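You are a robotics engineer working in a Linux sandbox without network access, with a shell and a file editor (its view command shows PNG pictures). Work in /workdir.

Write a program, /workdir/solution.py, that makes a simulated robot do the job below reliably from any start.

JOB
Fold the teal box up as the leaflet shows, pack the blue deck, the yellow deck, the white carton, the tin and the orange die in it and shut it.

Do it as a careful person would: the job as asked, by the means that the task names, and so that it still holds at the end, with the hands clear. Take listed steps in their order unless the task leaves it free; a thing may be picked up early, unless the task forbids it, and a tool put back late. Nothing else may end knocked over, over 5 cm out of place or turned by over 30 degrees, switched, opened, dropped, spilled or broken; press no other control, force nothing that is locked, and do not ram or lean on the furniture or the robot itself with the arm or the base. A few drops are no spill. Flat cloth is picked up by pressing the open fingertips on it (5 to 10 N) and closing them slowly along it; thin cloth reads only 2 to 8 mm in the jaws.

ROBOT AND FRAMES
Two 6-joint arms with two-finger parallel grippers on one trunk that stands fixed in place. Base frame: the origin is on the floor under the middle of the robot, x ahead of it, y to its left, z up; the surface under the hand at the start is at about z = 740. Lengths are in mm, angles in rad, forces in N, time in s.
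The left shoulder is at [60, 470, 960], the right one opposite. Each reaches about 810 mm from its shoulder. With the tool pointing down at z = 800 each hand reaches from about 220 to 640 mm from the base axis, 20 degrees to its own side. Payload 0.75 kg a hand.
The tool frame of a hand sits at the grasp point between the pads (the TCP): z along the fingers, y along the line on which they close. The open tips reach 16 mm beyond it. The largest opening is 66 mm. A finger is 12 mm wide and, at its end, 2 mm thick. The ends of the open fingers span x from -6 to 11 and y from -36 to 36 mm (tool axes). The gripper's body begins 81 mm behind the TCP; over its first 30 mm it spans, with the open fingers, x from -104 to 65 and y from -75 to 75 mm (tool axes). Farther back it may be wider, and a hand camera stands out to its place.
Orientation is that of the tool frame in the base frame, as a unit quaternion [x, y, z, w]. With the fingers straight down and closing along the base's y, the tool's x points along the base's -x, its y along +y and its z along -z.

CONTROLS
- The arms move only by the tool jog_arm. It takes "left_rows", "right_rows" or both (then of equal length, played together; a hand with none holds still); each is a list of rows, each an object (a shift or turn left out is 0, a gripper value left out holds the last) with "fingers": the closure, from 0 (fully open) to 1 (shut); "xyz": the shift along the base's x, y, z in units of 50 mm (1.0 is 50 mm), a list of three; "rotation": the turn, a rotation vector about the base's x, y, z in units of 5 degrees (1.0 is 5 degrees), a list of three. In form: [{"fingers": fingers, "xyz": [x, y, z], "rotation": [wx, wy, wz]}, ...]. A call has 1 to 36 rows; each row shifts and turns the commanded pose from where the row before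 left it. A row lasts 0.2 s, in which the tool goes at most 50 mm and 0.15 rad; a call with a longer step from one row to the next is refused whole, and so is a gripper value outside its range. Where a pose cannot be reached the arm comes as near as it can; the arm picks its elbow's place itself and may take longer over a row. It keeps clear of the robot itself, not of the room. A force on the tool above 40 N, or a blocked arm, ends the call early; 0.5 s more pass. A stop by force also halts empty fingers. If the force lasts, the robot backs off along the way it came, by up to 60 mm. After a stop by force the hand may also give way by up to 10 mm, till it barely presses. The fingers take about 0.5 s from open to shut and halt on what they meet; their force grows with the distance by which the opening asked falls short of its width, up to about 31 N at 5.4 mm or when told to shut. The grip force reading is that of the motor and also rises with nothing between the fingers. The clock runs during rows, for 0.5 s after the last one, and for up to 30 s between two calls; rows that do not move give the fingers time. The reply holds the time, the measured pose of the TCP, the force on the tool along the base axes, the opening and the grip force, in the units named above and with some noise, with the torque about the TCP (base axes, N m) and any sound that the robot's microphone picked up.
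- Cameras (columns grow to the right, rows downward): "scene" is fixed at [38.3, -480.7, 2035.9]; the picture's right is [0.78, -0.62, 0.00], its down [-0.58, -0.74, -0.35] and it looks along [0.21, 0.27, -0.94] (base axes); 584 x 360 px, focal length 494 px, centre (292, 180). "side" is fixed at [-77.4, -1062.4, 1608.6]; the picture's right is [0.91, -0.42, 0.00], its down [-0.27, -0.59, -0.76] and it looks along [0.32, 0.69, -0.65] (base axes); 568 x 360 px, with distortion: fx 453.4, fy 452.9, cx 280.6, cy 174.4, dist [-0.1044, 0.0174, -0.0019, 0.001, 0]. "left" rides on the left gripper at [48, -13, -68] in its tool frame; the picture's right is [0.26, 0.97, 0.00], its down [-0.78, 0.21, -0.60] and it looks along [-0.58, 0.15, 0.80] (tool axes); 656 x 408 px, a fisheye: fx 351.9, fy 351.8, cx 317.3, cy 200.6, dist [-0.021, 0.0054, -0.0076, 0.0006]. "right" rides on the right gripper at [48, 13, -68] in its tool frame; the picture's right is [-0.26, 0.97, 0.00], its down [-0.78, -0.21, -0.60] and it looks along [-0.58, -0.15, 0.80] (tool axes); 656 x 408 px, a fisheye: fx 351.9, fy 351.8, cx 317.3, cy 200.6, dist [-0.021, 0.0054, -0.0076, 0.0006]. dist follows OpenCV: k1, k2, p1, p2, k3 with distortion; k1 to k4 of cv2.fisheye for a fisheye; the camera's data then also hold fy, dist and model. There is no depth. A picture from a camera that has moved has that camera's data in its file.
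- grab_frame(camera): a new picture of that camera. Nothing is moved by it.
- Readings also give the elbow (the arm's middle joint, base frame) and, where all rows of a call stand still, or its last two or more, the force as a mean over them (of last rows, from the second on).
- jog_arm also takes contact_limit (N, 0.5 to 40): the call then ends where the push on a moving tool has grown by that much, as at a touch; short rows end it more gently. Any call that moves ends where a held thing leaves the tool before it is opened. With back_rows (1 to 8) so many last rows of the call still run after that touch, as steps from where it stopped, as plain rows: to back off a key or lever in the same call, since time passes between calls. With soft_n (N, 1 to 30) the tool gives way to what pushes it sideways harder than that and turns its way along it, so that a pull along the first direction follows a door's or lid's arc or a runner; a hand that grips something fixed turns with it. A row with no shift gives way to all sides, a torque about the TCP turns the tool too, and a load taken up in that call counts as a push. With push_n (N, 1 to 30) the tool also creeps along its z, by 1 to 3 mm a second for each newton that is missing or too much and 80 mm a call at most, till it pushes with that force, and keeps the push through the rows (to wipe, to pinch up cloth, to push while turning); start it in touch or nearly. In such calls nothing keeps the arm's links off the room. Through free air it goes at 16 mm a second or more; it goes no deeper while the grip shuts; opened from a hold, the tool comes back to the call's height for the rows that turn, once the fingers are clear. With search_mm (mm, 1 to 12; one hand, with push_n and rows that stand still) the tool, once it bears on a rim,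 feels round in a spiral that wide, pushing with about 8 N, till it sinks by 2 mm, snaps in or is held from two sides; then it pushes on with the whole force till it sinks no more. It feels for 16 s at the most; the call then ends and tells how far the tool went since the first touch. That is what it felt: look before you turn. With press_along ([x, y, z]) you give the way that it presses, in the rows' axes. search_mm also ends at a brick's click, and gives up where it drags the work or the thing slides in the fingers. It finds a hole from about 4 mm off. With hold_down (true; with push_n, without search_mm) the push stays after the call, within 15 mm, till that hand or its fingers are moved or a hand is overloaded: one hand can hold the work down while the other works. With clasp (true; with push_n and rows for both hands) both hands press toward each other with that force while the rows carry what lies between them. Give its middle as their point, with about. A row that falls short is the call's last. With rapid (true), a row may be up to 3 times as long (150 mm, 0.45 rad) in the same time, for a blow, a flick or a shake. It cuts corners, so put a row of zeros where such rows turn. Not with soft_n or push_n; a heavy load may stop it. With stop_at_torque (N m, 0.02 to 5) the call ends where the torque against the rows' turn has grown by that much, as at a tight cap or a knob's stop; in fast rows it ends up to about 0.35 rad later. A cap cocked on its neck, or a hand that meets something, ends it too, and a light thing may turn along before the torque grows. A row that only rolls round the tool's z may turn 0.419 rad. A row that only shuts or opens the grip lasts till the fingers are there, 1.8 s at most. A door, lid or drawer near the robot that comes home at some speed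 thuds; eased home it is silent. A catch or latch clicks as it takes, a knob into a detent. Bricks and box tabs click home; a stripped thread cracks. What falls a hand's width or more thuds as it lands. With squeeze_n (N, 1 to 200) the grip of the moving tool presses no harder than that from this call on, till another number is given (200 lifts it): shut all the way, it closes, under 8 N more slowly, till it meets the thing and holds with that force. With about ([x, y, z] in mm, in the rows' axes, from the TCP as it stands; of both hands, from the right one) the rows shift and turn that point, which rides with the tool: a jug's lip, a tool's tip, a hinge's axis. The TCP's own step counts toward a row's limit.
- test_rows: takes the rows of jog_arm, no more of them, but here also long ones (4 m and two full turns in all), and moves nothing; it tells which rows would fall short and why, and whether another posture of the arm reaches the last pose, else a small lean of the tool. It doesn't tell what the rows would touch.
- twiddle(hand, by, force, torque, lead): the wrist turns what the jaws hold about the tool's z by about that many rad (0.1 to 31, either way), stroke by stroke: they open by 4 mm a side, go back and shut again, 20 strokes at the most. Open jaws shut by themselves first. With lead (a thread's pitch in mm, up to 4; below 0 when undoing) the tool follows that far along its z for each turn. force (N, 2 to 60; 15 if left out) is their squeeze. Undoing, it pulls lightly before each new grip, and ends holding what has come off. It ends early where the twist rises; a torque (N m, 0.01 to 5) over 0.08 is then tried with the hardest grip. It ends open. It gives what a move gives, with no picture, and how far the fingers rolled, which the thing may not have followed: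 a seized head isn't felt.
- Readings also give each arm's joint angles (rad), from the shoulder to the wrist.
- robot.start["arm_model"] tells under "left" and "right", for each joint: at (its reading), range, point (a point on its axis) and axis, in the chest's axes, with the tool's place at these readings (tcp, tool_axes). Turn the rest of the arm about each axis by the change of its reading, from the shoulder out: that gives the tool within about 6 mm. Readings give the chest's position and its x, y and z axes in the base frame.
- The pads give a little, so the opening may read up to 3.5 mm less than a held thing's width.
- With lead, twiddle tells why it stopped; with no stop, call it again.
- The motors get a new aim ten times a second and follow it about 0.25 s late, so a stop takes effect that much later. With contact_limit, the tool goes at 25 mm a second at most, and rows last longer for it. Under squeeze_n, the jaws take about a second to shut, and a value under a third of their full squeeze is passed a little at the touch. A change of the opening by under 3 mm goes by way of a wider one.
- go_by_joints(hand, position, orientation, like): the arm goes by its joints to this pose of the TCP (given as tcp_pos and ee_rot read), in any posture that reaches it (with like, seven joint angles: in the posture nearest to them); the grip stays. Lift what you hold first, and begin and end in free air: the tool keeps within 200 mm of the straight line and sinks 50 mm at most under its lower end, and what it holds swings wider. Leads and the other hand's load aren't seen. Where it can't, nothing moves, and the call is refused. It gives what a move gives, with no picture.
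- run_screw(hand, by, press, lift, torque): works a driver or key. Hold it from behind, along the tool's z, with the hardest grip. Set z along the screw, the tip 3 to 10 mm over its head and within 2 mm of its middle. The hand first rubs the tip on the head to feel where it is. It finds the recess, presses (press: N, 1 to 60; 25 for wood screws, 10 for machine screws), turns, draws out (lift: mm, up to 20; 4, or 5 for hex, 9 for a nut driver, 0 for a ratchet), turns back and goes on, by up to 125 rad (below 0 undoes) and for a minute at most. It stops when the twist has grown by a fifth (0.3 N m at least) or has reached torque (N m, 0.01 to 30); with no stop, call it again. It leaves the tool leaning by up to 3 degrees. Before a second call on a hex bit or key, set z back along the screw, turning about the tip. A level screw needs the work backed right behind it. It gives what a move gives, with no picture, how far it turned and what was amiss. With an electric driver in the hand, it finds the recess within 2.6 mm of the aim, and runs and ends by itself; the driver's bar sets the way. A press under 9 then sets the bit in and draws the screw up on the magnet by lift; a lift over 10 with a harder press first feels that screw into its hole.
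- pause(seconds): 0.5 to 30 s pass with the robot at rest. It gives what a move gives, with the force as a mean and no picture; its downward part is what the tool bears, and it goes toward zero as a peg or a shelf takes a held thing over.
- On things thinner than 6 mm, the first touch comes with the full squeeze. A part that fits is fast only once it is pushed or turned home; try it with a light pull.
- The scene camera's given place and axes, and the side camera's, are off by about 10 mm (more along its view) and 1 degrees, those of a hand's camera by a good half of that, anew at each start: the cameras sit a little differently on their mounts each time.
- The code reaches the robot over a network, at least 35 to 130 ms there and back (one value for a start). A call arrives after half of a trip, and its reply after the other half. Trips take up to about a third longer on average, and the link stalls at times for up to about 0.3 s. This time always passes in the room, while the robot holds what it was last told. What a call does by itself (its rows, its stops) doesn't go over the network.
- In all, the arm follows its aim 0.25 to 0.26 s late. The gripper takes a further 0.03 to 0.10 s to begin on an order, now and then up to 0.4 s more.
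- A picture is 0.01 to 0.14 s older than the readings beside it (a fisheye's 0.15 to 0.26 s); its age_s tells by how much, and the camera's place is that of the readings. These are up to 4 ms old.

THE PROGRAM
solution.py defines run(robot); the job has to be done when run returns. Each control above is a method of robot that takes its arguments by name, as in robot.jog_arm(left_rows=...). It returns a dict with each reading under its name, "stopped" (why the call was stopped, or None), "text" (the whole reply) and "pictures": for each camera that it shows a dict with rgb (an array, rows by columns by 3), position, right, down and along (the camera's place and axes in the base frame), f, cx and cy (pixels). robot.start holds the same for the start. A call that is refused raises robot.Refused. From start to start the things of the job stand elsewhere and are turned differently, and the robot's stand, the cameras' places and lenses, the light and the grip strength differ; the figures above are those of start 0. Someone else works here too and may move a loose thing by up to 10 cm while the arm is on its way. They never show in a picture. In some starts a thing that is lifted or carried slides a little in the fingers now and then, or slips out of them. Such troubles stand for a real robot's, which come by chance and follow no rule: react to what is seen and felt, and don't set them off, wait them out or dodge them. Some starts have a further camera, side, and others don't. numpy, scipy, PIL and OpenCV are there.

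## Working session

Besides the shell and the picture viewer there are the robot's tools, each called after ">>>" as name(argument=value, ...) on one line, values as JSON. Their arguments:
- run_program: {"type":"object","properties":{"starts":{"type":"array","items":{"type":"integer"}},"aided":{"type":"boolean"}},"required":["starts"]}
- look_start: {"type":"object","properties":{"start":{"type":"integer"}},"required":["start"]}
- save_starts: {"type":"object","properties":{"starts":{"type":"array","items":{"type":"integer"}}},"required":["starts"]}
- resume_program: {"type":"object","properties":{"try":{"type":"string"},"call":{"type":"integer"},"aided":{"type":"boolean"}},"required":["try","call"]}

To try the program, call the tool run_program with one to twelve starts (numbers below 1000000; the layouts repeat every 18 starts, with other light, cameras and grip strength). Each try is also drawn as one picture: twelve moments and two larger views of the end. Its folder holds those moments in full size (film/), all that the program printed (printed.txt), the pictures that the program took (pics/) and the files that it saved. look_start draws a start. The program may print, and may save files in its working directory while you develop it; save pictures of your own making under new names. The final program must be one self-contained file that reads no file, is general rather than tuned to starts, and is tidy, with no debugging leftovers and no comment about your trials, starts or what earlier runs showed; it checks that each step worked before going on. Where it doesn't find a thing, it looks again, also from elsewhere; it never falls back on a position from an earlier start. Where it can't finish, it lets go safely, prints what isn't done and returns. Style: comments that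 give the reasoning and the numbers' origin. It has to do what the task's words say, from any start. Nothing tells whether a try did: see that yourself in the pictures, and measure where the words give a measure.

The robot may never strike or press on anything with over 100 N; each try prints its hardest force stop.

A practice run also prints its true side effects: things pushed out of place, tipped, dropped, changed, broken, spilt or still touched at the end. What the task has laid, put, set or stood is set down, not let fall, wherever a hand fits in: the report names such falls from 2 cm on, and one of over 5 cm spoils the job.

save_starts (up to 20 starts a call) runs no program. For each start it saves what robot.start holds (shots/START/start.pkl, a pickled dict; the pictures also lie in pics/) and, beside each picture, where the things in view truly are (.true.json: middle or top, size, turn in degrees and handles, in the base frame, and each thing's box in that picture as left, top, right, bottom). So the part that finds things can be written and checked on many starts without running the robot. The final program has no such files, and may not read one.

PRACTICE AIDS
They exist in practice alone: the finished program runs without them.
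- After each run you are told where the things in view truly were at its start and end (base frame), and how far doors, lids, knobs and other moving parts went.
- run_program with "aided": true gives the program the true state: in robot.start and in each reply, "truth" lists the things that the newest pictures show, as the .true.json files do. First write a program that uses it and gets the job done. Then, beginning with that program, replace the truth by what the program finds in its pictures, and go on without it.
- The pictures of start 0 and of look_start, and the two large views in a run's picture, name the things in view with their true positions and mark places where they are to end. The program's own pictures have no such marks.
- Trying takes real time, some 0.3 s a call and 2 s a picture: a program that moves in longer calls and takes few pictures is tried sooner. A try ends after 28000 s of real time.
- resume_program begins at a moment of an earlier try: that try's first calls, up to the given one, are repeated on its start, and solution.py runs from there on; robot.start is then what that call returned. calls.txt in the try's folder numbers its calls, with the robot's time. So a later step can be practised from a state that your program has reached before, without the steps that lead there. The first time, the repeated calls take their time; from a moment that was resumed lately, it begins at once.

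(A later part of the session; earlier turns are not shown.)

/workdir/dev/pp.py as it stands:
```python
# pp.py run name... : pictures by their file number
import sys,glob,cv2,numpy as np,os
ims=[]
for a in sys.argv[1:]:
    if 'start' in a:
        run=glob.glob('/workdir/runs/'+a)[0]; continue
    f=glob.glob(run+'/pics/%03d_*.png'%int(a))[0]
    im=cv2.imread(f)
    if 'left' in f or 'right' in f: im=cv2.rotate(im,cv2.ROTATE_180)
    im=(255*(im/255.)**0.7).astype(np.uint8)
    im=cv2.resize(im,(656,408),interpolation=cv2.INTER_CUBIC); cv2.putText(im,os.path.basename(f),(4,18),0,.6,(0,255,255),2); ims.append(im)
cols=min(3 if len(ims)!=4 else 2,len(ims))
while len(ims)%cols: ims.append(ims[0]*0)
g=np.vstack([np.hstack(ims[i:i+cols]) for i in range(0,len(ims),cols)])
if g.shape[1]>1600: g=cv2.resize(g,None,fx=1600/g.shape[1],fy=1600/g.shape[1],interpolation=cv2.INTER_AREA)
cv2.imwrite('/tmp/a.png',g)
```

>>> run_program(starts=[6012,6032,6052,6071,6091,6111,6130,6149,6169,6188,6208,6227])

```text
start 6012: the program ran to its end; ended at 1275 s after 427 calls; force stops 0; side effects: none; picture: runs/081_start6012/film.png
truly, at the start (base frame, mm): teal box middle [360.0, -231.0, 741.0], turned -180.0 degrees; blue deck middle [529.0, 149.0, 758.0], turned -88.0 degrees; teal box inside top [360.0, -233.0, 743.0], turned -180.0 degrees; yellow deck middle [528.0, 53.0, 758.0], turned -95.0 degrees; white carton middle [428.0, 54.0, 762.0], turned -86.0 degrees; tin middle [429.0, 150.0, 761.0], turned -91.0 degrees; orange die middle [338.0, 103.0, 761.0], turned -77.0 degrees; red parts board middle [433.0, 102.0, 744.0], turned -91.0 degrees; teal box inner wall middle [360.0, -79.0, 741.0], turned to 0.0 degrees (shut 90.0, open 0.0); teal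 box front wall middle [360.0, -128.0, 741.0], turned to -0.0 degrees (shut 90.0, open 0.0); teal box wall top middle [360.0, -103.0, 741.0], turned to -0.0 degrees (shut 90.0, open 0.0); teal box left side middle [478.0, -231.0, 741.0], turned to 0.0 degrees (shut 90.0, open 0.0); teal box right side middle [242.0, -231.0, 741.0], turned to 0.0 degrees (shut 90.0, open 0.0); teal box back wall middle [360.0, -335.0, 741.0], turned to -0.0 degrees (shut 90.0, open 0.0); teal box left front ear middle [478.0, -126.0, 741.0], turned to -0.0 degrees (shut 90.0, open 0.0); teal box right front ear middle [242.0, -126.0, 741.0], turned to -0.0 degrees (shut 90.0, open 0.0)
truly, at the end (base frame, mm): teal box middle [349.0, -101.0, 741.0], turned 180.0 degrees; blue deck middle [390.0, -140.0, 752.0], turned 179.0 degrees; teal box inside top [349.0, -102.0, 743.0], turned 180.0 degrees; yellow deck middle [318.0, -138.0, 752.0], turned 179.0 degrees; white carton middle [402.0, -74.0, 756.0], turned 178.0 degrees; tin middle [303.0, -70.0, 755.0], turned -122.0 degrees; orange die middle [353.0, -75.0, 755.0], turned -89.0 degrees
truly, parts that move: teal box inner wall turns from 90 (shut) to 0 (open) degrees: 0 at the start, 0 to 108.8 on the way, 97.8 at the end; teal box front wall turns from 90 (shut) to 0 (open) degrees: -0 at the start, -0 to 91.5 on the way, 89.4 at the end; teal box wall top turns from 90 (shut) to 0 (open) degrees: -0 at the start, -0.1 to 96.2 on the way, 81.2 at the end; teal box left side turns from 90 (shut) to 0 (open) degrees: 0 at the start, 0 to 140.3 on the way, 89 at the end; teal box right side turns from 90 (shut) to 0 (open) degrees: 0 at the start, 0 to 139.6 on the way, 88.9 at the end; teal box back wall turns from 90 (shut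) to 0 (open) degrees: -0 at the start, -1 to 90.8 on the way, 88.7 at the end; teal box left front ear turns from 90 (shut) to 0 (open) degrees: -0 at the start, -8.7 to 132.3 on the way, 90.9 at the end; teal box right front ear turns from 90 (shut) to 0 (open) degrees: -0 at the start, -7.3 to 139 on the way, 89.5 at the end
The box is folded, packed and shut.

start 6032: the program ran to its end; ended at 1317 s after 435 calls; force stops 1, the hardest at 40 N; side effects: none; picture: runs/081_start6032/film.png
truly, at the start (base frame, mm): teal box middle [419.0, -180.0, 741.0], turned 177.0 degrees; blue deck middle [484.0, 151.0, 758.0], turned -87.0 degrees; teal box inside top [418.0, -182.0, 743.0], turned 177.0 degrees; yellow deck middle [483.0, 55.0, 758.0], turned -94.0 degrees; white carton middle [383.0, 56.0, 762.0], turned -85.0 degrees; tin middle [384.0, 152.0, 761.0], turned -90.0 degrees; orange die middle [293.0, 104.0, 761.0], turned -76.0 degrees; red parts board middle [388.0, 104.0, 744.0], turned -90.0 degrees; teal box right side middle [301.0, -174.0, 741.0], turned to 0.0 degrees (shut 90.0, open 0.0); teal box back wall middle [413.0, -283.0, 741.0], turned to -0.0 degrees (shut 90.0, open 0.0); teal box front wall middle [424.0, -77.0, 741.0], turned to -0.0 degrees (shut 90.0, open 0.0); teal box right back ear middle [295.0, -276.0, 741.0], turned to 0.0 degrees (shut 90.0, open 0.0); teal box right front ear middle [306.0, -69.0, 741.0], turned to -0.0 degrees (shut 90.0, open 0.0); teal box wall top middle [425.0, -52.0, 741.0], turned to -0.0 degrees (shut 90.0, open 0.0); teal box inner wall middle [427.0, -28.0, 741.0], turned to 0.0 degrees (shut 90.0, open 0.0); teal box left side middle [537.0, -187.0, 741.0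], turned to 0.0 degrees (shut 90.0, open 0.0)
truly, at the end (base frame, mm): teal box middle [349.0, -100.0, 741.0], turned 179.0 degrees; blue deck middle [388.0, -141.0, 752.0], turned 180.0 degrees; teal box inside top [349.0, -102.0, 743.0], turned 179.0 degrees; yellow deck middle [317.0, -140.0, 752.0], turned 177.0 degrees; white carton middle [403.0, -68.0, 756.0], turned -1.0 degrees; tin middle [304.0, -67.0, 755.0], turned -122.0 degrees; orange die middle [354.0, -73.0, 755.0], turned -91.0 degrees; yellow t-shirt middle [656.0, -684.0, 776.0]; blue wash tub middle [648.0, -688.0, 762.0], turned 90.0 degrees
truly, parts that move: teal box right side turns from 90 (shut) to 0 (open) degrees: 0 at the start, 0 to 139.6 on the way, 89.5 at the end; teal box back wall turns from 90 (shut) to 0 (open) degrees: -0 at the start, -1.1 to 90.6 on the way, 87.3 at the end; teal box front wall turns from 90 (shut) to 0 (open) degrees: -0 at the start, -0 to 91.5 on the way, 89.4 at the end; teal box right back ear turns from 90 (shut) to 0 (open) degrees: 0 at the start, -7.6 to 155.4 on the way, 89.3 at the end; teal box right front ear turns from 90 (shut) to 0 (open) degrees: -0 at the start, -7.3 to 138 on the way, 89.5 at the end; teal box wall top turns from 90 (shut) to 0 (open) degrees: -0 at the start, -0.1 to 96.9 on the way, 82.2 at the end; teal box inner wall turns from 90 (shut) to 0 (open) degrees: 0 at the start, 0 to 109.3 on the way, 96.7 at the end; teal box left side turns from 90 (shut) to 0 (open) degrees: 0 at the start, 0 to 140.5 on the way, 89.5 at the end
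The box is folded, packed and shut.

start 6052: the program ran to its end; ended at 1278 s after 422 calls; force stops 1, the hardest at 40 N; side effects: none; picture: runs/081_start6052/film.png
truly, at the start (base frame, mm): teal box middle [440.0, -49.0, 741.0], turned -162.0 degrees; blue deck middle [593.0, 306.0, 758.0], turned -87.0 degrees; teal box inside top [441.0, -50.0, 743.0], turned -162.0 degrees; yellow deck middle [593.0, 210.0, 758.0], turned -94.0 degrees; white carton middle [493.0, 210.0, 762.0], turned -85.0 degrees; tin middle [493.0, 306.0, 761.0], turned -90.0 degrees; orange die middle [403.0, 258.0, 761.0], turned -76.0 degrees; teal box right side middle [328.0, -84.0, 741.0], turned to 0.0 degrees (shut 90.0, open 0.0); teal box right front ear middle [296.0, 16.0, 741.0], turned to -0.0 degrees (shut 90.0, open 0.0); teal box front wall middle [409.0, 50.0, 741.0], turned to -0.0 degrees (shut 90.0, open 0.0); teal box wall top middle [402.0, 74.0, 741.0], turned to -0.0 degrees (shut 90.0, open 0.0); teal box inner wall middle [394.0, 97.0, 741.0], turned to 0.0 degrees (shut 90.0, open 0.0); teal box right back ear middle [359.0, -182.0, 741.0], turned to 0.0 degrees (shut 90.0, open 0.0); teal box back wall middle [472.0, -147.0, 741.0], turned to -0.0 degrees (shut 90.0, open 0.0); teal box left side middle [553.0, -13.0, 741.0], turned to 0.0 degrees (shut 90.0, open 0.0); teal box left front ear middle [521.0, 88.0, 741.0], turned to -0.0 degrees (shut 90.0, open 0.0)
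truly, at the end (base frame, mm): teal box middle [351.0, -56.0, 741.0], turned 179.0 degrees; blue deck middle [389.0, -94.0, 752.0], turned 179.0 degrees; teal box inside top [351.0, -57.0, 743.0], turned 179.0 degrees; yellow deck middle [316.0, -92.0, 752.0], turned 179.0 degrees; white carton middle [402.0, -25.0, 756.0], turned 179.0 degrees; tin middle [307.0, -27.0, 755.0], turned -121.0 degrees; orange die middle [356.0, -36.0, 755.0], turned -91.0 degrees
truly, parts that move: teal box right side turns from 90 (shut) to 0 (open) degrees: 0 at the start, 0 to 139.9 on the way, 89.1 at the end; teal box right front ear turns from 90 (shut) to 0 (open) degrees: -0 at the start, -7.9 to 137.3 on the way, 89.5 at the end; teal box front wall turns from 90 (shut) to 0 (open) degrees: -0 at the start, -0 to 91.5 on the way, 89.4 at the end; teal box wall top turns from 90 (shut) to 0 (open) degrees: -0 at the start, -0 to 97.4 on the way, 81.6 at the end; teal box inner wall turns from 90 (shut) to 0 (open) degrees: 0 at the start, 0 to 110 on the way, 97.3 at the end; teal box right back ear turns from 90 (shut) to 0 (open) degrees: 0 at the start, -8.2 to 158 on the way, 90.1 at the end; teal box back wall turns from 90 (shut) to 0 (open) degrees: -0 at the start, -1.5 to 90.8 on the way, 90.2 at the end; teal box left side turns from 90 (shut) to 0 (open) degrees: 0 at the start, 0 to 141.4 on the way, 88.9 at the end
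The box is folded, packed and shut.

start 6071: the program ran to its end; ended at 1296 s after 440 calls; force stops 0; side effects: none; picture: runs/081_start6071/film.png
truly, at the start (base frame, mm): teal box middle [368.0, -314.0, 741.0], turned -178.0 degrees; blue deck middle [468.0, -48.0, 758.0], turned -175.0 degrees; teal box inside top [368.0, -316.0, 743.0], turned -178.0 degrees; yellow deck middle [372.0, -52.0, 758.0], turned 178.0 degrees; white carton middle [368.0, 48.0, 762.0], turned -173.0 degrees; tin middle [464.0, 52.0, 761.0], turned -178.0 degrees; orange die middle [412.0, 140.0, 761.0], turned -164.0 degrees; teal box left side middle [486.0, -309.0, 741.0], turned to 0.0 degrees (shut 90.0, open 0.0); red parts board middle [416.0, 45.0, 744.0], turned -178.0 degrees; teal box left back ear middle [490.0, -412.0, 741.0], turned to 0.0 degrees (shut 90.0, open 0.0); teal box back wall middle [372.0, -417.0, 741.0], turned to -0.0 degrees (shut 90.0, open 0.0); teal box left front ear middle [481.0, -204.0, 741.0], turned to -0.0 degrees (shut 90.0, open 0.0); teal box front wall middle [364.0, -211.0, 741.0], turned to -0.0 degrees (shut 90.0, open 0.0); teal box wall top middle [363.0, -186.0, 741.0], turned to -0.0 degrees (shut 90.0, open 0.0); teal box inner wall middle [362.0, -162.0, 741.0], turned to 0.0 degrees (shut 90.0, open 0.0); teal box right side middle [250.0, -319.0, 741.0], turned to 0.0 degrees (shut 90.0, open 0.0)
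truly, at the end (base frame, mm): teal box middle [356.0, -204.0, 741.0], turned 180.0 degrees; blue deck middle [396.0, -244.0, 752.0], turned 179.0 degrees; teal box inside top [356.0, -206.0, 743.0], turned 180.0 degrees; yellow deck middle [324.0, -240.0, 752.0], turned -180.0 degrees; white carton middle [412.0, -179.0, 756.0], turned 178.0 degrees; tin middle [312.0, -178.0, 755.0], turned 149.0 degrees; orange die middle [362.0, -178.0, 755.0], turned 178.0 degrees; teal box right back ear middle [284.0, -282.0, 763.0], turned to 89.7 degrees (shut 90.0, open 0.0); teal box back wall middle [356.0, -286.0, 763.0], turned to 89.9 degrees (shut 90.0, open 0.0); teal box left back ear middle [428.0, -283.0, 763.0], turned to 89.5 degrees (shut 90.0, open 0.0); teal box lid middle [356.0, -209.0, 785.0], turned to 89.5 degrees (shut 90.0, open 0.0); teal box right lid wing middle [264.0, -206.0, 769.0], turned to 90.0 degrees (shut 90.0, open 0.0)
truly, parts that move: teal box left side turns from 90 (shut) to 0 (open) degrees: 0 at the start, 0 to 140.2 on the way, 88.9 at the end; teal box left back ear turns from 90 (shut) to 0 (open) degrees: 0 at the start, -8.8 to 151 on the way, 89.5 at the end; teal box back wall turns from 90 (shut) to 0 (open) degrees: -0 at the start, -1.2 to 90.7 on the way, 89.9 at the end; teal box left front ear turns from 90 (shut) to 0 (open) degrees: -0 at the start, -8.5 to 133.4 on the way, 89.5 at the end; teal box front wall turns from 90 (shut) to 0 (open) degrees: -0 at the start, -0 to 91.5 on the way, 89.4 at the end; teal box wall top turns from 90 (shut) to 0 (open) degrees: -0 at the start, -0.1 to 97.3 on the way, 81.5 at the end; teal box inner wall turns from 90 (shut) to 0 (open) degrees: 0 at the start, 0 to 108.9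 on the way, 97.4 at the end; teal box right side turns from 90 (shut) to 0 (open) degrees: 0 at the start, 0 to 137.9 on the way, 89 at the end
The box is folded, packed and shut.

start 6091: the program ran to its end; ended at 1244 s after 425 calls; force stops 0; side effects: none; picture: runs/081_start6091/film.png
truly, at the start (base frame, mm): teal box middle [459.0, -159.0, 741.0], turned -173.0 degrees; blue deck middle [506.0, 202.0, 758.0], turned -86.0 degrees; teal box inside top [459.0, -161.0, 743.0], turned -173.0 degrees; yellow deck middle [507.0, 106.0, 758.0], turned -93.0 degrees; white carton middle [407.0, 104.0, 762.0], turned -84.0 degrees; tin middle [406.0, 200.0, 761.0], turned -89.0 degrees; orange die middle [316.0, 151.0, 761.0], turned -75.0 degrees; teal box right front ear middle [330.0, -68.0, 741.0], turned to -0.0 degrees (shut 90.0, open 0.0); teal box right side middle [342.0, -173.0, 741.0], turned to 0.0 degrees (shut 90.0, open 0.0); teal box front wall middle [447.0, -56.0, 741.0], turned to -0.0 degrees (shut 90.0, open 0.0); teal box wall top middle [444.0, -32.0, 741.0], turned to -0.0 degrees (shut 90.0, open 0.0); teal box inner wall middle [441.0, -8.0, 741.0], turned to 0.0 degrees (shut 90.0, open 0.0); red parts board middle [411.0, 153.0, 744.0], turned -89.0 degrees; teal box right back ear middle [354.0, -275.0, 741.0], turned to 0.0 degrees (shut 90.0, open 0.0); teal box back wall middle [471.0, -262.0, 741.0], turned to -0.0 degrees (shut 90.0, open 0.0); teal box left front ear middle [564.0, -41.0, 741.0], turned to -0.0 degrees (shut 90.0, open 0.0)
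truly, at the end (base frame, mm): teal box middle [354.0, -53.0, 741.0], turned -179.0 degrees; blue deck middle [395.0, -92.0, 752.0], turned -178.0 degrees; teal box inside top [354.0, -55.0, 743.0], turned -179.0 degrees; yellow deck middle [327.0, -89.0, 752.0], turned -179.0 degrees; white carton middle [406.0, -23.0, 756.0], turned 180.0 degrees; tin middle [308.0, -27.0, 755.0], turned -118.0 degrees; orange die middle [358.0, -30.0, 755.0], turned -90.0 degrees; yellow t-shirt middle [656.0, -634.0, 776.0]; blue wash tub middle [648.0, -638.0, 762.0], turned 90.0 degrees
truly, parts that move: teal box right front ear turns from 90 (shut) to 0 (open) degrees: -0 at the start, -13.5 to 138.1 on the way, 89.5 at the end; teal box right side turns from 90 (shut) to 0 (open) degrees: 0 at the start, 0 to 141 on the way, 89.2 at the end; teal box front wall turns from 90 (shut) to 0 (open) degrees: -0 at the start, -0 to 91.4 on the way, 89.4 at the end; teal box wall top turns from 90 (shut) to 0 (open) degrees: -0 at the start, -0.1 to 97.8 on the way, 82 at the end; teal box inner wall turns from 90 (shut) to 0 (open) degrees: 0 at the start, 0 to 109.6 on the way, 97 at the end; teal box right back ear turns from 90 (shut) to 0 (open) degrees: 0 at the start, -13.5 to 157.7 on the way, 89.3 at the end; teal box back wall turns from 90 (shut) to 0 (open) degrees: -0 at the start, -1.4 to 90.7 on the way, 87.4 at the end; teal box left front ear turns from 90 (shut) to 0 (open) degrees: -0 at the start, -8.1 to 125.5 on the way, 90.5 at the end
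The box is folded, packed and shut.

start 6111: the program ran to its end; ended at 1201 s after 407 calls; force stops 0; side effects: none; picture: runs/081_start6111/film.png
truly, at the start (base frame, mm): teal box middle [399.0, -183.0, 741.0], turned -162.0 degrees; blue deck middle [493.0, 206.0, 758.0], turned -87.0 degrees; teal box inside top [399.0, -184.0, 743.0], turned -162.0 degrees; yellow deck middle [493.0, 110.0, 758.0], turned -94.0 degrees; white carton middle [393.0, 110.0, 762.0], turned -85.0 degrees; tin middle [393.0, 206.0, 761.0], turned -90.0 degrees; orange die middle [303.0, 158.0, 761.0], turned -76.0 degrees; red parts board middle [398.0, 158.0, 744.0], turned -90.0 degrees; red t-shirt middle [640.0, 374.0, 776.0]; teal box right front ear middle [255.0, -118.0, 741.0], turned to -0.0 degrees (shut 90.0, open 0.0); teal box inner wall middle [353.0, -37.0, 741.0], turned to 0.0 degrees (shut 90.0, open 0.0); teal box wall top middle [360.0, -60.0, 741.0], turned to -0.0 degrees (shut 90.0, open 0.0); teal box front wall middle [368.0, -84.0, 741.0], turned to -0.0 degrees (shut 90.0, open 0.0); white wash tub middle [648.0, 378.0, 762.0], turned 90.0 degrees; teal box right side middle [286.0, -218.0, 741.0], turned to 0.0 degrees (shut 90.0, open 0.0); teal box left front ear middle [480.0, -47.0, 741.0], turned to -0.0 degrees (shut 90.0, open 0.0)
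truly, at the end (base frame, mm): teal box middle [347.0, -60.0, 741.0], turned -179.0 degrees; blue deck middle [387.0, -99.0, 752.0], turned -178.0 degrees; teal box inside top [347.0, -61.0, 743.0], turned -179.0 degrees; yellow deck middle [317.0, -96.0, 752.0], turned -179.0 degrees; white carton middle [397.0, -29.0, 756.0], turned -180.0 degrees; tin middle [300.0, -31.0, 755.0], turned -118.0 degrees; orange die middle [349.0, -34.0, 755.0], turned -89.0 degrees; yellow t-shirt middle [656.0, -634.0, 776.0]; blue wash tub middle [648.0, -638.0, 762.0], turned 90.0 degrees
truly, parts that move: teal box right front ear turns from 90 (shut) to 0 (open) degrees: -0 at the start, -9.2 to 132.4 on the way, 89.5 at the end; teal box inner wall turns from 90 (shut) to 0 (open) degrees: 0 at the start, 0 to 109.2 on the way, 98.3 at the end; teal box wall top turns from 90 (shut) to 0 (open) degrees: -0 at the start, -0.1 to 96.7 on the way, 80.6 at the end; teal box front wall turns from 90 (shut) to 0 (open) degrees: -0 at the start, -0 to 91.5 on the way, 89.4 at the end; teal box right side turns from 90 (shut) to 0 (open) degrees: 0 at the start, 0 to 139 on the way, 89.2 at the end; teal box left front ear turns from 90 (shut) to 0 (open) degrees: -0 at the start, -7.6 to 130.2 on the way, 90.7 at the end; teal box right lid wing turns from 90 (shut) to 0 (open) degrees: 0 at the start, 0 to 156.9 on the way, 87.4 at the end; teal box lid flap turns from 90 (shut) to 0 (open) degrees: 0 at the start, -13.9 to 111.8 on the way, 86.3 at the end
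The box is folded, packed and shut.

start 6130: the program ran to its end; ended at 1019 s after 339 calls; force stops 0; side effects: none; picture: runs/081_start6130/film.png
truly, at the start (base frame, mm): teal box middle [450.0, -134.0, 741.0], turned -172.0 degrees; blue deck middle [593.0, 206.0, 758.0], turned -87.0 degrees; teal box inside top [451.0, -136.0, 743.0], turned -172.0 degrees; yellow deck middle [593.0, 110.0, 758.0], turned -94.0 degrees; white carton middle [493.0, 110.0, 762.0], turned -85.0 degrees; tin middle [493.0, 206.0, 761.0], turned -90.0 degrees; orange die middle [403.0, 158.0, 761.0], turned -76.0 degrees; teal box right side middle [333.0, -152.0, 741.0], turned to 0.0 degrees (shut 90.0, open 0.0); teal box right front ear middle [318.0, -47.0, 741.0], turned to -0.0 degrees (shut 90.0, open 0.0); teal box front wall middle [435.0, -32.0, 741.0], turned to -0.0 degrees (shut 90.0, open 0.0); teal box wall top middle [432.0, -8.0, 741.0], turned to -0.0 degrees (shut 90.0, open 0.0); teal box inner wall middle [428.0, 17.0, 741.0], turned to 0.0 degrees (shut 90.0, open 0.0); teal box right back ear middle [348.0, -253.0, 741.0], turned to 0.0 degrees (shut 90.0, open 0.0); teal box back wall middle [465.0, -237.0, 741.0], turned to -0.0 degrees (shut 90.0, open 0.0); teal box left side middle [567.0, -117.0, 741.0], turned to 0.0 degrees (shut 90.0, open 0.0); teal box left front ear middle [552.0, -13.0, 741.0], turned to -0.0 degrees (shut 90.0, open 0.0)
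truly, at the end (base frame, mm): teal box middle [294.0, -122.0, 741.0], turned -160.0 degrees; blue deck middle [343.0, -144.0, 752.0], turned -163.0 degrees; teal box inside top [295.0, -123.0, 743.0], turned -160.0 degrees; yellow deck middle [539.0, 73.0, 758.0], turned -81.0 degrees; white carton middle [452.0, 86.0, 762.0], turned -73.0 degrees; tin middle [493.0, 206.0, 761.0], turned -90.0 degrees; orange die middle [403.0, 158.0, 761.0], turned -76.0 degrees; teal box lid flap middle [371.0, -337.0, 886.0], turned to 55.8 degrees (shut 90.0, open 0.0); teal box right lid wing middle [263.0, -307.0, 833.0], turned to 91.2 degrees (shut 90.0, open 0.0); teal box lid middle [352.0, -285.0, 819.0], turned to 3.2 degrees (shut 90.0, open 0.0); teal box left lid wing middle [436.0, -246.0, 833.0], turned to 90.4 degrees (shut 90.0, open 0.0); teal box right back ear middle [252.0, -220.0, 763.0], turned to 89.9 degrees (shut 90.0, open 0.0); teal box back wall middle [327.0, -215.0, 755.0], turned to 38.1 degrees (shut 90.0, open 0.0)
truly, parts that move: teal box right side turns from 90 (shut) to 0 (open) degrees: 0 at the start, 0 to 140 on the way, 89.4 at the end; teal box right front ear turns from 90 (shut) to 0 (open) degrees: -0 at the start, -8.1 to 135.4 on the way, 89.5 at the end; teal box front wall turns from 90 (shut) to 0 (open) degrees: -0 at the start, -0 to 91.4 on the way, 89.4 at the end; teal box wall top turns from 90 (shut) to 0 (open) degrees: -0 at the start, -0 to 96.9 on the way, 81.6 at the end; teal box inner wall turns from 90 (shut) to 0 (open) degrees: 0 at the start, 0 to 109.5 on the way, 97.4 at the end; teal box right back ear turns from 90 (shut) to 0 (open) degrees: 0 at the start, -8.4 to 153.3 on the way, 89.9 at the end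; teal box back wall turns from 90 (shut) to 0 (open) degrees: -0 at the start, -1.1 to 39.5 on the way, 38.1 at the end; teal box left side turns from 90 (shut) to 0 (open) degrees: 0 at the start, 0 to 139.7 on the way, 88.7 at the end
Stopped, as the left hand can't reach its work. Not done: pack the things; shut the lid; leave the board in its place and the hands clear.

start 6149: the program ran to its end; ended at 1255 s after 423 calls; force stops 1, the hardest at 40 N; side effects: none; picture: runs/081_start6149/film.png
truly, at the start (base frame, mm): teal box middle [341.0, -189.0, 741.0], turned -150.0 degrees; blue deck middle [486.0, 197.0, 758.0], turned -88.0 degrees; teal box inside top [342.0, -191.0, 743.0], turned -150.0 degrees; yellow deck middle [484.0, 101.0, 758.0], turned -95.0 degrees; white carton middle [384.0, 103.0, 762.0], turned -86.0 degrees; tin middle [386.0, 199.0, 761.0], turned -91.0 degrees; orange die middle [295.0, 152.0, 761.0], turned -77.0 degrees; red parts board middle [390.0, 151.0, 744.0], turned -91.0 degrees; teal box front wall middle [289.0, -100.0, 741.0], turned to -0.0 degrees (shut 90.0, open 0.0); teal box wall top middle [276.0, -78.0, 741.0], turned to -0.0 degrees (shut 90.0, open 0.0); teal box inner wall middle [264.0, -57.0, 741.0], turned to 0.0 degrees (shut 90.0, open 0.0); teal box left side middle [443.0, -130.0, 741.0], turned to 0.0 degrees (shut 90.0, open 0.0); teal box right side middle [239.0, -249.0, 741.0], turned to 0.0 degrees (shut 90.0, open 0.0); teal box left front ear middle [390.0, -39.0, 741.0], turned to -0.0 degrees (shut 90.0, open 0.0); teal box right front ear middle [186.0, -158.0, 741.0], turned to -0.0 degrees (shut 90.0, open 0.0); teal box back wall middle [393.0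, -278.0, 741.0], turned to -0.0 degrees (shut 90.0, open 0.0)
truly, at the end (base frame, mm): teal box middle [346.0, -61.0, 741.0], turned -180.0 degrees; blue deck middle [386.0, -101.0, 752.0], turned -180.0 degrees; teal box inside top [346.0, -62.0, 743.0], turned -180.0 degrees; yellow deck middle [314.0, -99.0, 752.0], turned -180.0 degrees; white carton middle [395.0, -32.0, 756.0], turned 179.0 degrees; tin middle [299.0, -32.0, 755.0], turned -121.0 degrees; orange die middle [348.0, -34.0, 755.0], turned -90.0 degrees; yellow t-shirt middle [656.0, -634.0, 776.0]; blue wash tub middle [648.0, -638.0, 762.0], turned 90.0 degrees
truly, parts that move: teal box front wall turns from 90 (shut) to 0 (open) degrees: -0 at the start, -0 to 91.5 on the way, 89.4 at the end; teal box wall top turns from 90 (shut) to 0 (open) degrees: -0 at the start, -0.1 to 97.6 on the way, 79.4 at the end; teal box inner wall turns from 90 (shut) to 0 (open) degrees: 0 at the start, 0 to 110.6 on the way, 99.5 at the end; teal box left side turns from 90 (shut) to 0 (open) degrees: 0 at the start, 0 to 140.8 on the way, 89.2 at the end; teal box right side turns from 90 (shut) to 0 (open) degrees: 0 at the start, 0 to 139.7 on the way, 89.2 at the end; teal box left front ear turns from 90 (shut) to 0 (open) degrees: -0 at the start, -9.8 to 129.4 on the way, 90.4 at the end; teal box right front ear turns from 90 (shut) to 0 (open) degrees: -0 at the start, -7.5 to 139 on the way, 89.5 at the end; teal box back wall turns from 90 (shut) to 0 (open) degrees: -0 at the start, -1 to 90.7 on the way, 87.1 at the end
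The box is folded, packed and shut.

start 6169: the program ran to its end; ended at 1257 s after 425 calls; force stops 0; side effects: none; picture: runs/081_start6169/film.png
truly, at the start (base frame, mm): teal box middle [342.0, -179.0, 741.0], turned -155.0 degrees; blue deck middle [495.0, 199.0, 758.0], turned -87.0 degrees; teal box inside top [342.0, -181.0, 743.0], turned -155.0 degrees; yellow deck middle [495.0, 103.0, 758.0], turned -94.0 degrees; white carton middle [395.0, 103.0, 762.0], turned -85.0 degrees; tin middle [395.0, 199.0, 761.0], turned -90.0 degrees; orange die middle [305.0, 151.0, 761.0], turned -76.0 degrees; teal box front wall middle [297.0, -86.0, 741.0], turned to -0.0 degrees (shut 90.0, open 0.0); red parts board middle [400.0, 151.0, 744.0], turned -90.0 degrees; teal box wall top middle [287.0, -64.0, 741.0], turned to -0.0 degrees (shut 90.0, open 0.0); teal box right side middle [235.0, -230.0, 741.0], turned to 0.0 degrees (shut 90.0, open 0.0); teal box inner wall middle [276.0, -42.0, 741.0], turned to 0.0 degrees (shut 90.0, open 0.0); teal box left side middle [448.0, -129.0, 741.0], turned to 0.0 degrees (shut 90.0, open 0.0); teal box right front ear middle [190.0, -135.0, 741.0], turned to -0.0 degrees (shut 90.0, open 0.0); teal box back wall middle [386.0, -273.0, 741.0], turned to -0.0 degrees (shut 90.0, open 0.0); teal box left front ear middle [403.0, -34.0, 741.0], turned to -0.0 degrees (shut 90.0, open 0.0)
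truly, at the end (base frame, mm): teal box middle [351.0, -61.0, 741.0], turned 179.0 degrees; blue deck middle [386.0, -101.0, 752.0], turned 178.0 degrees; teal box inside top [351.0, -63.0, 743.0], turned 179.0 degrees; yellow deck middle [318.0, -101.0, 752.0], turned 179.0 degrees; white carton middle [401.0, -31.0, 756.0], turned 179.0 degrees; tin middle [303.0, -32.0, 755.0], turned -120.0 degrees; orange die middle [352.0, -37.0, 755.0], turned -90.0 degrees; yellow t-shirt middle [656.0, -634.0, 776.0]; blue wash tub middle [648.0, -638.0, 762.0], turned 90.0 degrees
truly, parts that move: teal box front wall turns from 90 (shut) to 0 (open) degrees: -0 at the start, -0 to 91.5 on the way, 89.3 at the end; teal box wall top turns from 90 (shut) to 0 (open) degrees: -0 at the start, -0.1 to 97.2 on the way, 83.3 at the end; teal box right side turns from 90 (shut) to 0 (open) degrees: 0 at the start, 0 to 139.6 on the way, 89.1 at the end; teal box inner wall turns from 90 (shut) to 0 (open) degrees: 0 at the start, 0 to 109.3 on the way, 95.7 at the end; teal box left side turns from 90 (shut) to 0 (open) degrees: 0 at the start, 0 to 140.8 on the way, 89 at the end; teal box right front ear turns from 90 (shut) to 0 (open) degrees: -0 at the start, -7.3 to 136.1 on the way, 89.5 at the end; teal box back wall turns from 90 (shut) to 0 (open) degrees: -0 at the start, -1.5 to 90.7 on the way, 90 at the end; teal box left front ear turns from 90 (shut) to 0 (open) degrees: -0 at the start, -9.9 to 133.8 on the way, 89.5 at the end
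The box is folded, packed and shut.

start 6188: the program ran to its end; ended at 1172 s after 408 calls; force stops 2, the hardest at 40 N; side effects: none; picture: runs/081_start6188/film.png
truly, at the start (base frame, mm): teal box middle [361.0, -93.0, 741.0], turned 158.0 degrees; blue deck middle [501.0, 298.0, 758.0], turned -88.0 degrees; teal box inside top [360.0, -94.0, 743.0], turned 158.0 degrees; yellow deck middle [498.0, 202.0, 758.0], turned -95.0 degrees; white carton middle [398.0, 204.0, 762.0], turned -86.0 degrees; tin middle [401.0, 300.0, 761.0], turned -91.0 degrees; orange die middle [310.0, 255.0, 761.0], turned -77.0 degrees; red parts board middle [404.0, 252.0, 744.0], turned -91.0 degrees; teal box front wall middle [399.0, 3.0, 741.0], turned to -0.0 degrees (shut 90.0, open 0.0); teal box wall top middle [409.0, 26.0, 741.0], turned to -0.0 degrees (shut 90.0, open 0.0); teal box right front ear middle [291.0, 49.0, 741.0], turned to -0.0 degrees (shut 90.0, open 0.0); teal box inner wall middle [418.0, 49.0, 741.0], turned to 0.0 degrees (shut 90.0, open 0.0); teal box right side middle [251.0, -49.0, 741.0], turned to 0.0 degrees (shut 90.0, open 0.0); teal box left front ear middle [510.0, -39.0, 741.0], turned to -0.0 degrees (shut 90.0, open 0.0); teal box left side middle [470.0, -137.0, 741.0], turned to 0.0 degrees (shut 90.0, open 0.0); teal box back wall middle [322.0, -189.0, 741.0], turned to -0.0 degrees (shut 90.0, open 0.0)
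truly, at the end (base frame, mm): teal box middle [353.0, -66.0, 741.0], turned 179.0 degrees; blue deck middle [393.0, -107.0, 752.0], turned -179.0 degrees; teal box inside top [353.0, -68.0, 743.0], turned 179.0 degrees; yellow deck middle [322.0, -106.0, 752.0], turned 178.0 degrees; white carton middle [407.0, -36.0, 756.0], turned 179.0 degrees; tin middle [310.0, -37.0, 755.0], turned -121.0 degrees; orange die middle [359.0, -42.0, 755.0], turned -89.0 degrees; red t-shirt middle [640.0, 474.0, 776.0]; red parts board middle [404.0, 252.0, 744.0], turned -91.0 degrees; yellow t-shirt middle [680.0, -542.0, 776.0]; white wash tub middle [648.0, 478.0, 762.0], turned 90.0 degrees; blue wash tub middle [679.0, -547.0, 762.0], turned 85.0 degrees
truly, parts that move: teal box front wall turns from 90 (shut) to 0 (open) degrees: -0 at the start, -0 to 91.5 on the way, 89.4 at the end; teal box wall top turns from 90 (shut) to 0 (open) degrees: -0 at the start, -0.1 to 97.1 on the way, 80.8 at the end; teal box right front ear turns from 90 (shut) to 0 (open) degrees: -0 at the start, -7.6 to 137.9 on the way, 89.5 at the end; teal box inner wall turns from 90 (shut) to 0 (open) degrees: 0 at the start, 0 to 109.5 on the way, 98.1 at the end; teal box right side turns from 90 (shut) to 0 (open) degrees: 0 at the start, 0 to 138.6 on the way, 89.3 at the end; teal box left front ear turns from 90 (shut) to 0 (open) degrees: -0 at the start, -7.8 to 130.9 on the way, 89.5 at the end; teal box left side turns from 90 (shut) to 0 (open) degrees: 0 at the start, 0 to 139.8 on the way, 89.3 at the end; teal box back wall turns from 90 (shut) to 0 (open) degrees: -0 at the start, -1.2 to 90.6 on the way, 87.1 at the end
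The box is folded, packed and shut.

start 6208: the program ran to its end; ended at 2209 s after 693 calls; force stops 0; side effects: none; picture: runs/081_start6208/film.png
truly, at the start (base frame, mm): teal box middle [492.0, -250.0, 741.0], turned -160.0 degrees; blue deck middle [593.0, 156.0, 758.0], turned -87.0 degrees; teal box inside top [493.0, -251.0, 743.0], turned -160.0 degrees; yellow deck middle [593.0, 60.0, 758.0], turned -94.0 degrees; white carton middle [493.0, 60.0, 762.0], turned -85.0 degrees; tin middle [493.0, 156.0, 761.0], turned -90.0 degrees; orange die middle [403.0, 108.0, 761.0], turned -76.0 degrees; teal box right front ear middle [345.0, -191.0, 741.0], turned to -0.0 degrees (shut 90.0, open 0.0); teal box right side middle [381.0, -290.0, 741.0], turned to 0.0 degrees (shut 90.0, open 0.0); teal box front wall middle [457.0, -152.0, 741.0], turned to -0.0 degrees (shut 90.0, open 0.0); teal box wall top middle [449.0, -129.0, 741.0], turned to -0.0 degrees (shut 90.0, open 0.0); teal box inner wall middle [440.0, -106.0, 741.0], turned to 0.0 degrees (shut 90.0, open 0.0); teal box right back ear middle [416.0, -386.0, 741.0], turned to 0.0 degrees (shut 90.0, open 0.0); teal box back wall middle [527.0, -347.0, 741.0], turned to -0.0 degrees (shut 90.0, open 0.0); teal box left front ear middle [567.0, -110.0, 741.0], turned to -0.0 degrees (shut 90.0, open 0.0); red parts board middle [498.0, 108.0, 744.0], turned -90.0 degrees
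truly, at the end (base frame, mm): teal box middle [408.0, -170.0, 742.0], turned 176.0 degrees; blue deck middle [593.0, 157.0, 758.0], turned -87.0 degrees; teal box inside top [408.0, -172.0, 743.0], turned 176.0 degrees; yellow deck middle [593.0, 61.0, 758.0], turned -94.0 degrees; white carton middle [493.0, 61.0, 762.0], turned -85.0 degrees; tin middle [493.0, 157.0, 761.0], turned -90.0 degrees; orange die middle [403.0, 110.0, 761.0], turned -76.0 degrees; teal box lid flap middle [388.0, -464.0, 741.0], turned to 0.0 degrees (shut 90.0, open 0.0); teal box right lid wing middle [286.0, -367.0, 742.0], turned to 0.2 degrees (shut 90.0, open 0.0); teal box lid middle [395.0, -371.0, 742.0], turned to 0.0 degrees (shut 90.0, open 0.0); teal box left lid wing middle [503.0, -381.0, 742.0], turned to 0.1 degrees (shut 90.0, open 0.0); teal box right back ear middle [283.0, -265.0, 742.0], turned to 0.8 degrees (shut 90.0, open 0.0); teal box back wall middle [401.0, -273.0, 742.0], turned to -0.0 degrees (shut 90.0, open 0.0); teal box left back ear middle [501.0, -279.0, 763.0], turned to -0.7 degrees (shut 90.0, open 0.0)
truly, parts that move: teal box right front ear turns from 90 (shut) to 0 (open) degrees: -0 at the start, -0 to 1.3 on the way, 0.5 at the end; teal box right side turns from 90 (shut) to 0 (open) degrees: 0 at the start, 0 to 1.4 on the way, 0.2 at the end; teal box front wall turns from 90 (shut) to 0 (open) degrees: -0 at the start, -0 to 1.9 on the way, 0.2 at the end; teal box wall top turns from 90 (shut) to 0 (open) degrees: -0 at the start, -0.1 to 0.4 on the way, 0.4 at the end; teal box inner wall turns from 90 (shut) to 0 (open) degrees: 0 at the start, 0 to 0.2 on the way, 0.2 at the end; teal box right back ear turns from 90 (shut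) to 0 (open) degrees: 0 at the start, 0 to 1.2 on the way, 0.8 at the end; teal box back wall turns from 90 (shut) to 0 (open) degrees: -0 at the start, -1.7 to 0.6 on the way, -0 at the end; teal box left front ear turns from 90 (shut) to 0 (open) degrees: -0 at the start, -10.2 to -0 on the way, -1.1 at the end
Stopped, as a side wall would not stay up. Not done: fold the side walls up; fold the ears in; roll the front wall over; set the back ears square; raise the back wall and the lid; fold the lid's wings; fold the tuck flap; set the box beside the board; pack the things; shut the lid; leave the board in its place and the hands clear.

start 6227: the program ran to its end; ended at 1197 s after 406 calls; force stops 1, the hardest at 40 N; side effects: none; picture: runs/081_start6227/film.png
truly, at the start (base frame, mm): teal box middle [326.0, -163.0, 741.0], turned 176.0 degrees; blue deck middle [493.0, 206.0, 758.0], turned -87.0 degrees; teal box inside top [326.0, -165.0, 743.0], turned 176.0 degrees; yellow deck middle [493.0, 110.0, 758.0], turned -94.0 degrees; white carton middle [393.0, 110.0, 762.0], turned -85.0 degrees; tin middle [393.0, 206.0, 761.0], turned -90.0 degrees; orange die middle [303.0, 158.0, 761.0], turned -76.0 degrees; red parts board middle [398.0, 158.0, 744.0], turned -90.0 degrees; teal box front wall middle [333.0, -60.0, 741.0], turned to -0.0 degrees (shut 90.0, open 0.0); teal box wall top middle [335.0, -36.0, 741.0], turned to -0.0 degrees (shut 90.0, open 0.0); teal box inner wall middle [337.0, -11.0, 741.0], turned to 0.0 degrees (shut 90.0, open 0.0); teal box left front ear middle [451.0, -67.0, 741.0], turned to -0.0 degrees (shut 90.0, open 0.0); teal box right front ear middle [216.0, -50.0, 741.0], turned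 to -0.0 degrees (shut 90.0, open 0.0); teal box left side middle [444.0, -172.0, 741.0], turned to 0.0 degrees (shut 90.0, open 0.0); teal box right side middle [208.0, -155.0, 741.0], turned to 0.0 degrees (shut 90.0, open 0.0); teal box back wall middle [318.0, -266.0, 741.0], turned to -0.0 degrees (shut 90.0, open 0.0)
truly, at the end (base frame, mm): teal box middle [345.0, -57.0, 741.0], turned 180.0 degrees; blue deck middle [383.0, -97.0, 752.0], turned 178.0 degrees; teal box inside top [345.0, -59.0, 743.0], turned 180.0 degrees; yellow deck middle [315.0, -93.0, 752.0], turned -180.0 degrees; white carton middle [395.0, -28.0, 756.0], turned 179.0 degrees; tin middle [300.0, -28.0, 755.0], turned -120.0 degrees; orange die middle [349.0, -34.0, 755.0], turned -91.0 degrees; yellow t-shirt middle [656.0, -634.0, 776.0]; blue wash tub middle [648.0, -638.0, 762.0], turned 90.0 degrees
truly, parts that move: teal box front wall turns from 90 (shut) to 0 (open) degrees: -0 at the start, -0 to 91.6 on the way, 89.4 at the end; teal box wall top turns from 90 (shut) to 0 (open) degrees: -0 at the start, -0 to 96.7 on the way, 81.4 at the end; teal box inner wall turns from 90 (shut) to 0 (open) degrees: 0 at the start, 0 to 109.8 on the way, 97.5 at the end; teal box left front ear turns from 90 (shut) to 0 (open) degrees: -0 at the start, -8.8 to 134 on the way, 90.8 at the end; teal box right front ear turns from 90 (shut) to 0 (open) degrees: -0 at the start, -8.1 to 139 on the way, 89.5 at the end; teal box left side turns from 90 (shut) to 0 (open) degrees: 0 at the start, 0 to 140.3 on the way, 89 at the end; teal box right side turns from 90 (shut) to 0 (open) degrees: 0 at the start, 0 to 139.5 on the way, 89.7 at the end; teal box back wall turns from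 90 (shut) to 0 (open) degrees: -0 at the start, -1 to 90.7 on the way, 87.7 at the end
The box is folded, packed and shut.
```

```bash
cd /workdir; cp solution.py dev/solution_081.py; cp -r src dev/src_081; ls runs/081_start6130 ; ls runs/081_start6130/pics | tail -14 | tr '\n' ' '; tail -32 runs/081_start6130/calls.txt | cut -c1-200; ls runs/081_start6208/pics | tr '\n' ' ' | cut -c1-700; sed -n 30,75p runs/081_start6208/calls.txt | cut -c1-160
```

```text
calls.txt
film
film.png
pics
printed.txt
solution.py
373_left.json 373_left.png 376_left.json 376_left.png 379_left.json 379_left.png 380_scene.json 380_scene.png 382_left.json 382_left.png 385_right.json 385_right.png 388_right.json 388_right.png 308 947.1 s jog_arm
309 947.1 s grab_frame
310 951.2 s jog_arm
311 954.0 s jog_arm
312 954.0 s grab_frame
313 958.9 s jog_arm
314 958.9 s grab_frame
315 960.5 s jog_arm
316 962.0 s jog_arm
317 963.4 s jog_arm
318 965.0 s jog_arm
319 966.5 s jog_arm
320 967.9 s jog_arm
321 972.9 s jog_arm
322 972.9 s grab_frame
323 980.4 s jog_arm
324 982.5 s jog_arm
325 982.6 s grab_frame
326 986.7 s jog_arm
327 986.8 s grab_frame
328 987.7 s grab_frame
329 990.6 s jog_arm
330 990.7 s grab_frame
331 994.4 s jog_arm
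332 997.6 s jog_arm
333 997.6 s grab_frame
334 1003.4 s jog_arm
335 1006.4 s jog_arm
336 1006.4 s grab_frame
337 1012.3 s jog_arm
338 1016.3 s jog_arm
339 1018.7 s jog_arm
000_left.json 000_left.png 000_right.json 000_right.png 000_scene.json 000_scene.png 000_side.json 000_side.png 004_scene.json 004_scene.png 007_left.json 007_left.png 010_left.json 010_left.png 012_left.json 012_left.png 015_left.json 015_left.png 019_right.json 019_right.png 022_right.json 022_right.png 024_right.json 024_right.png 027_right.json 027_right.png 029_right.json 029_right.png 032_scene.json 032_scene.png 033_scene.json 033_scene.png 036_right.json 036_right.png 044_right.json 044_right.png 047_right.json 047_right.png 068_right.json 068_right.png 079_right.json 079_right.png 089_right.json 089_right.png 100_right.json 100_right.png 103_right.json 103_right.png 118_right.json 1
30 70.5 s jog_arm
31 73.0 s jog_arm
32 77.2 s jog_arm
33 77.3 s grab_frame
34 83.0 s jog_arm
35 83.0 s grab_frame
36 85.8 s jog_arm
37 87.2 s jog_arm
38 88.4 s jog_arm
39 89.5 s jog_arm
40 90.9 s jog_arm
41 91.9 s jog_arm
42 95.5 s jog_arm
43 100.0 s jog_arm
44 104.4 s jog_arm
45 109.4 s jog_arm
46 115.6 s jog_arm
47 118.0 s jog_arm
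48 119.3 s jog_arm
49 122.1 s jog_arm
50 124.7 s jog_arm
51 124.7 s grab_frame
52 128.3 s jog_arm
53 130.9 s jog_arm
54 134.6 s jog_arm
55 138.1 s jog_arm
56 141.3 s jog_arm
57 143.5 s jog_arm
58 146.1 s jog_arm
59 146.1 s grab_frame
60 150.0 s jog_arm
61 152.5 s jog_arm
62 155.0 s jog_arm
63 157.8 s jog_arm
64 163.4 s jog_arm
65 168.9 s jog_arm
66 171.5 s jog_arm
67 171.5 s grab_frame
68 180.9 s jog_arm
69 181.9 s jog_arm
70 183.2 s jog_arm
71 187.4 s jog_arm
72 194.6 s jog_arm
73 197.6 s jog_arm
74 200.4 s jog_arm
75 204.0 s jog_arm
```

```bash
cd /workdir; ls runs/081_start6130/pics/*.png | tail -12 | xargs -n1 basename | tr '\n' ' '; python3 dev/pp.py 081_start6130 $(ls runs/081_start6130/pics/*.png | tail -10 | head -6 | xargs -n1 basename | cut -c1-3); cat runs/081_start6130/pics/373_left.json
```

```text
350_left.png 353_left.png 360_left.png 363_left.png 365_left.png 373_left.png 376_left.png 379_left.png 380_scene.png 382_left.png 385_right.png 388_right.png {"position": [368.4, 18.8, 875.7], "right": [0.9505, 0.3013, -0.0762], "down": [0.2189, -0.4753, 0.8522], "along": [0.2206, -0.8267, -0.5176], "f": 351.9, "cx": 317.3, "cy": 200.6, "fy": 351.8, "dist": [-0.021, 0.0054, -0.0076, 0.0006], "model": "fisheye", "age_s": 0.241}
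```

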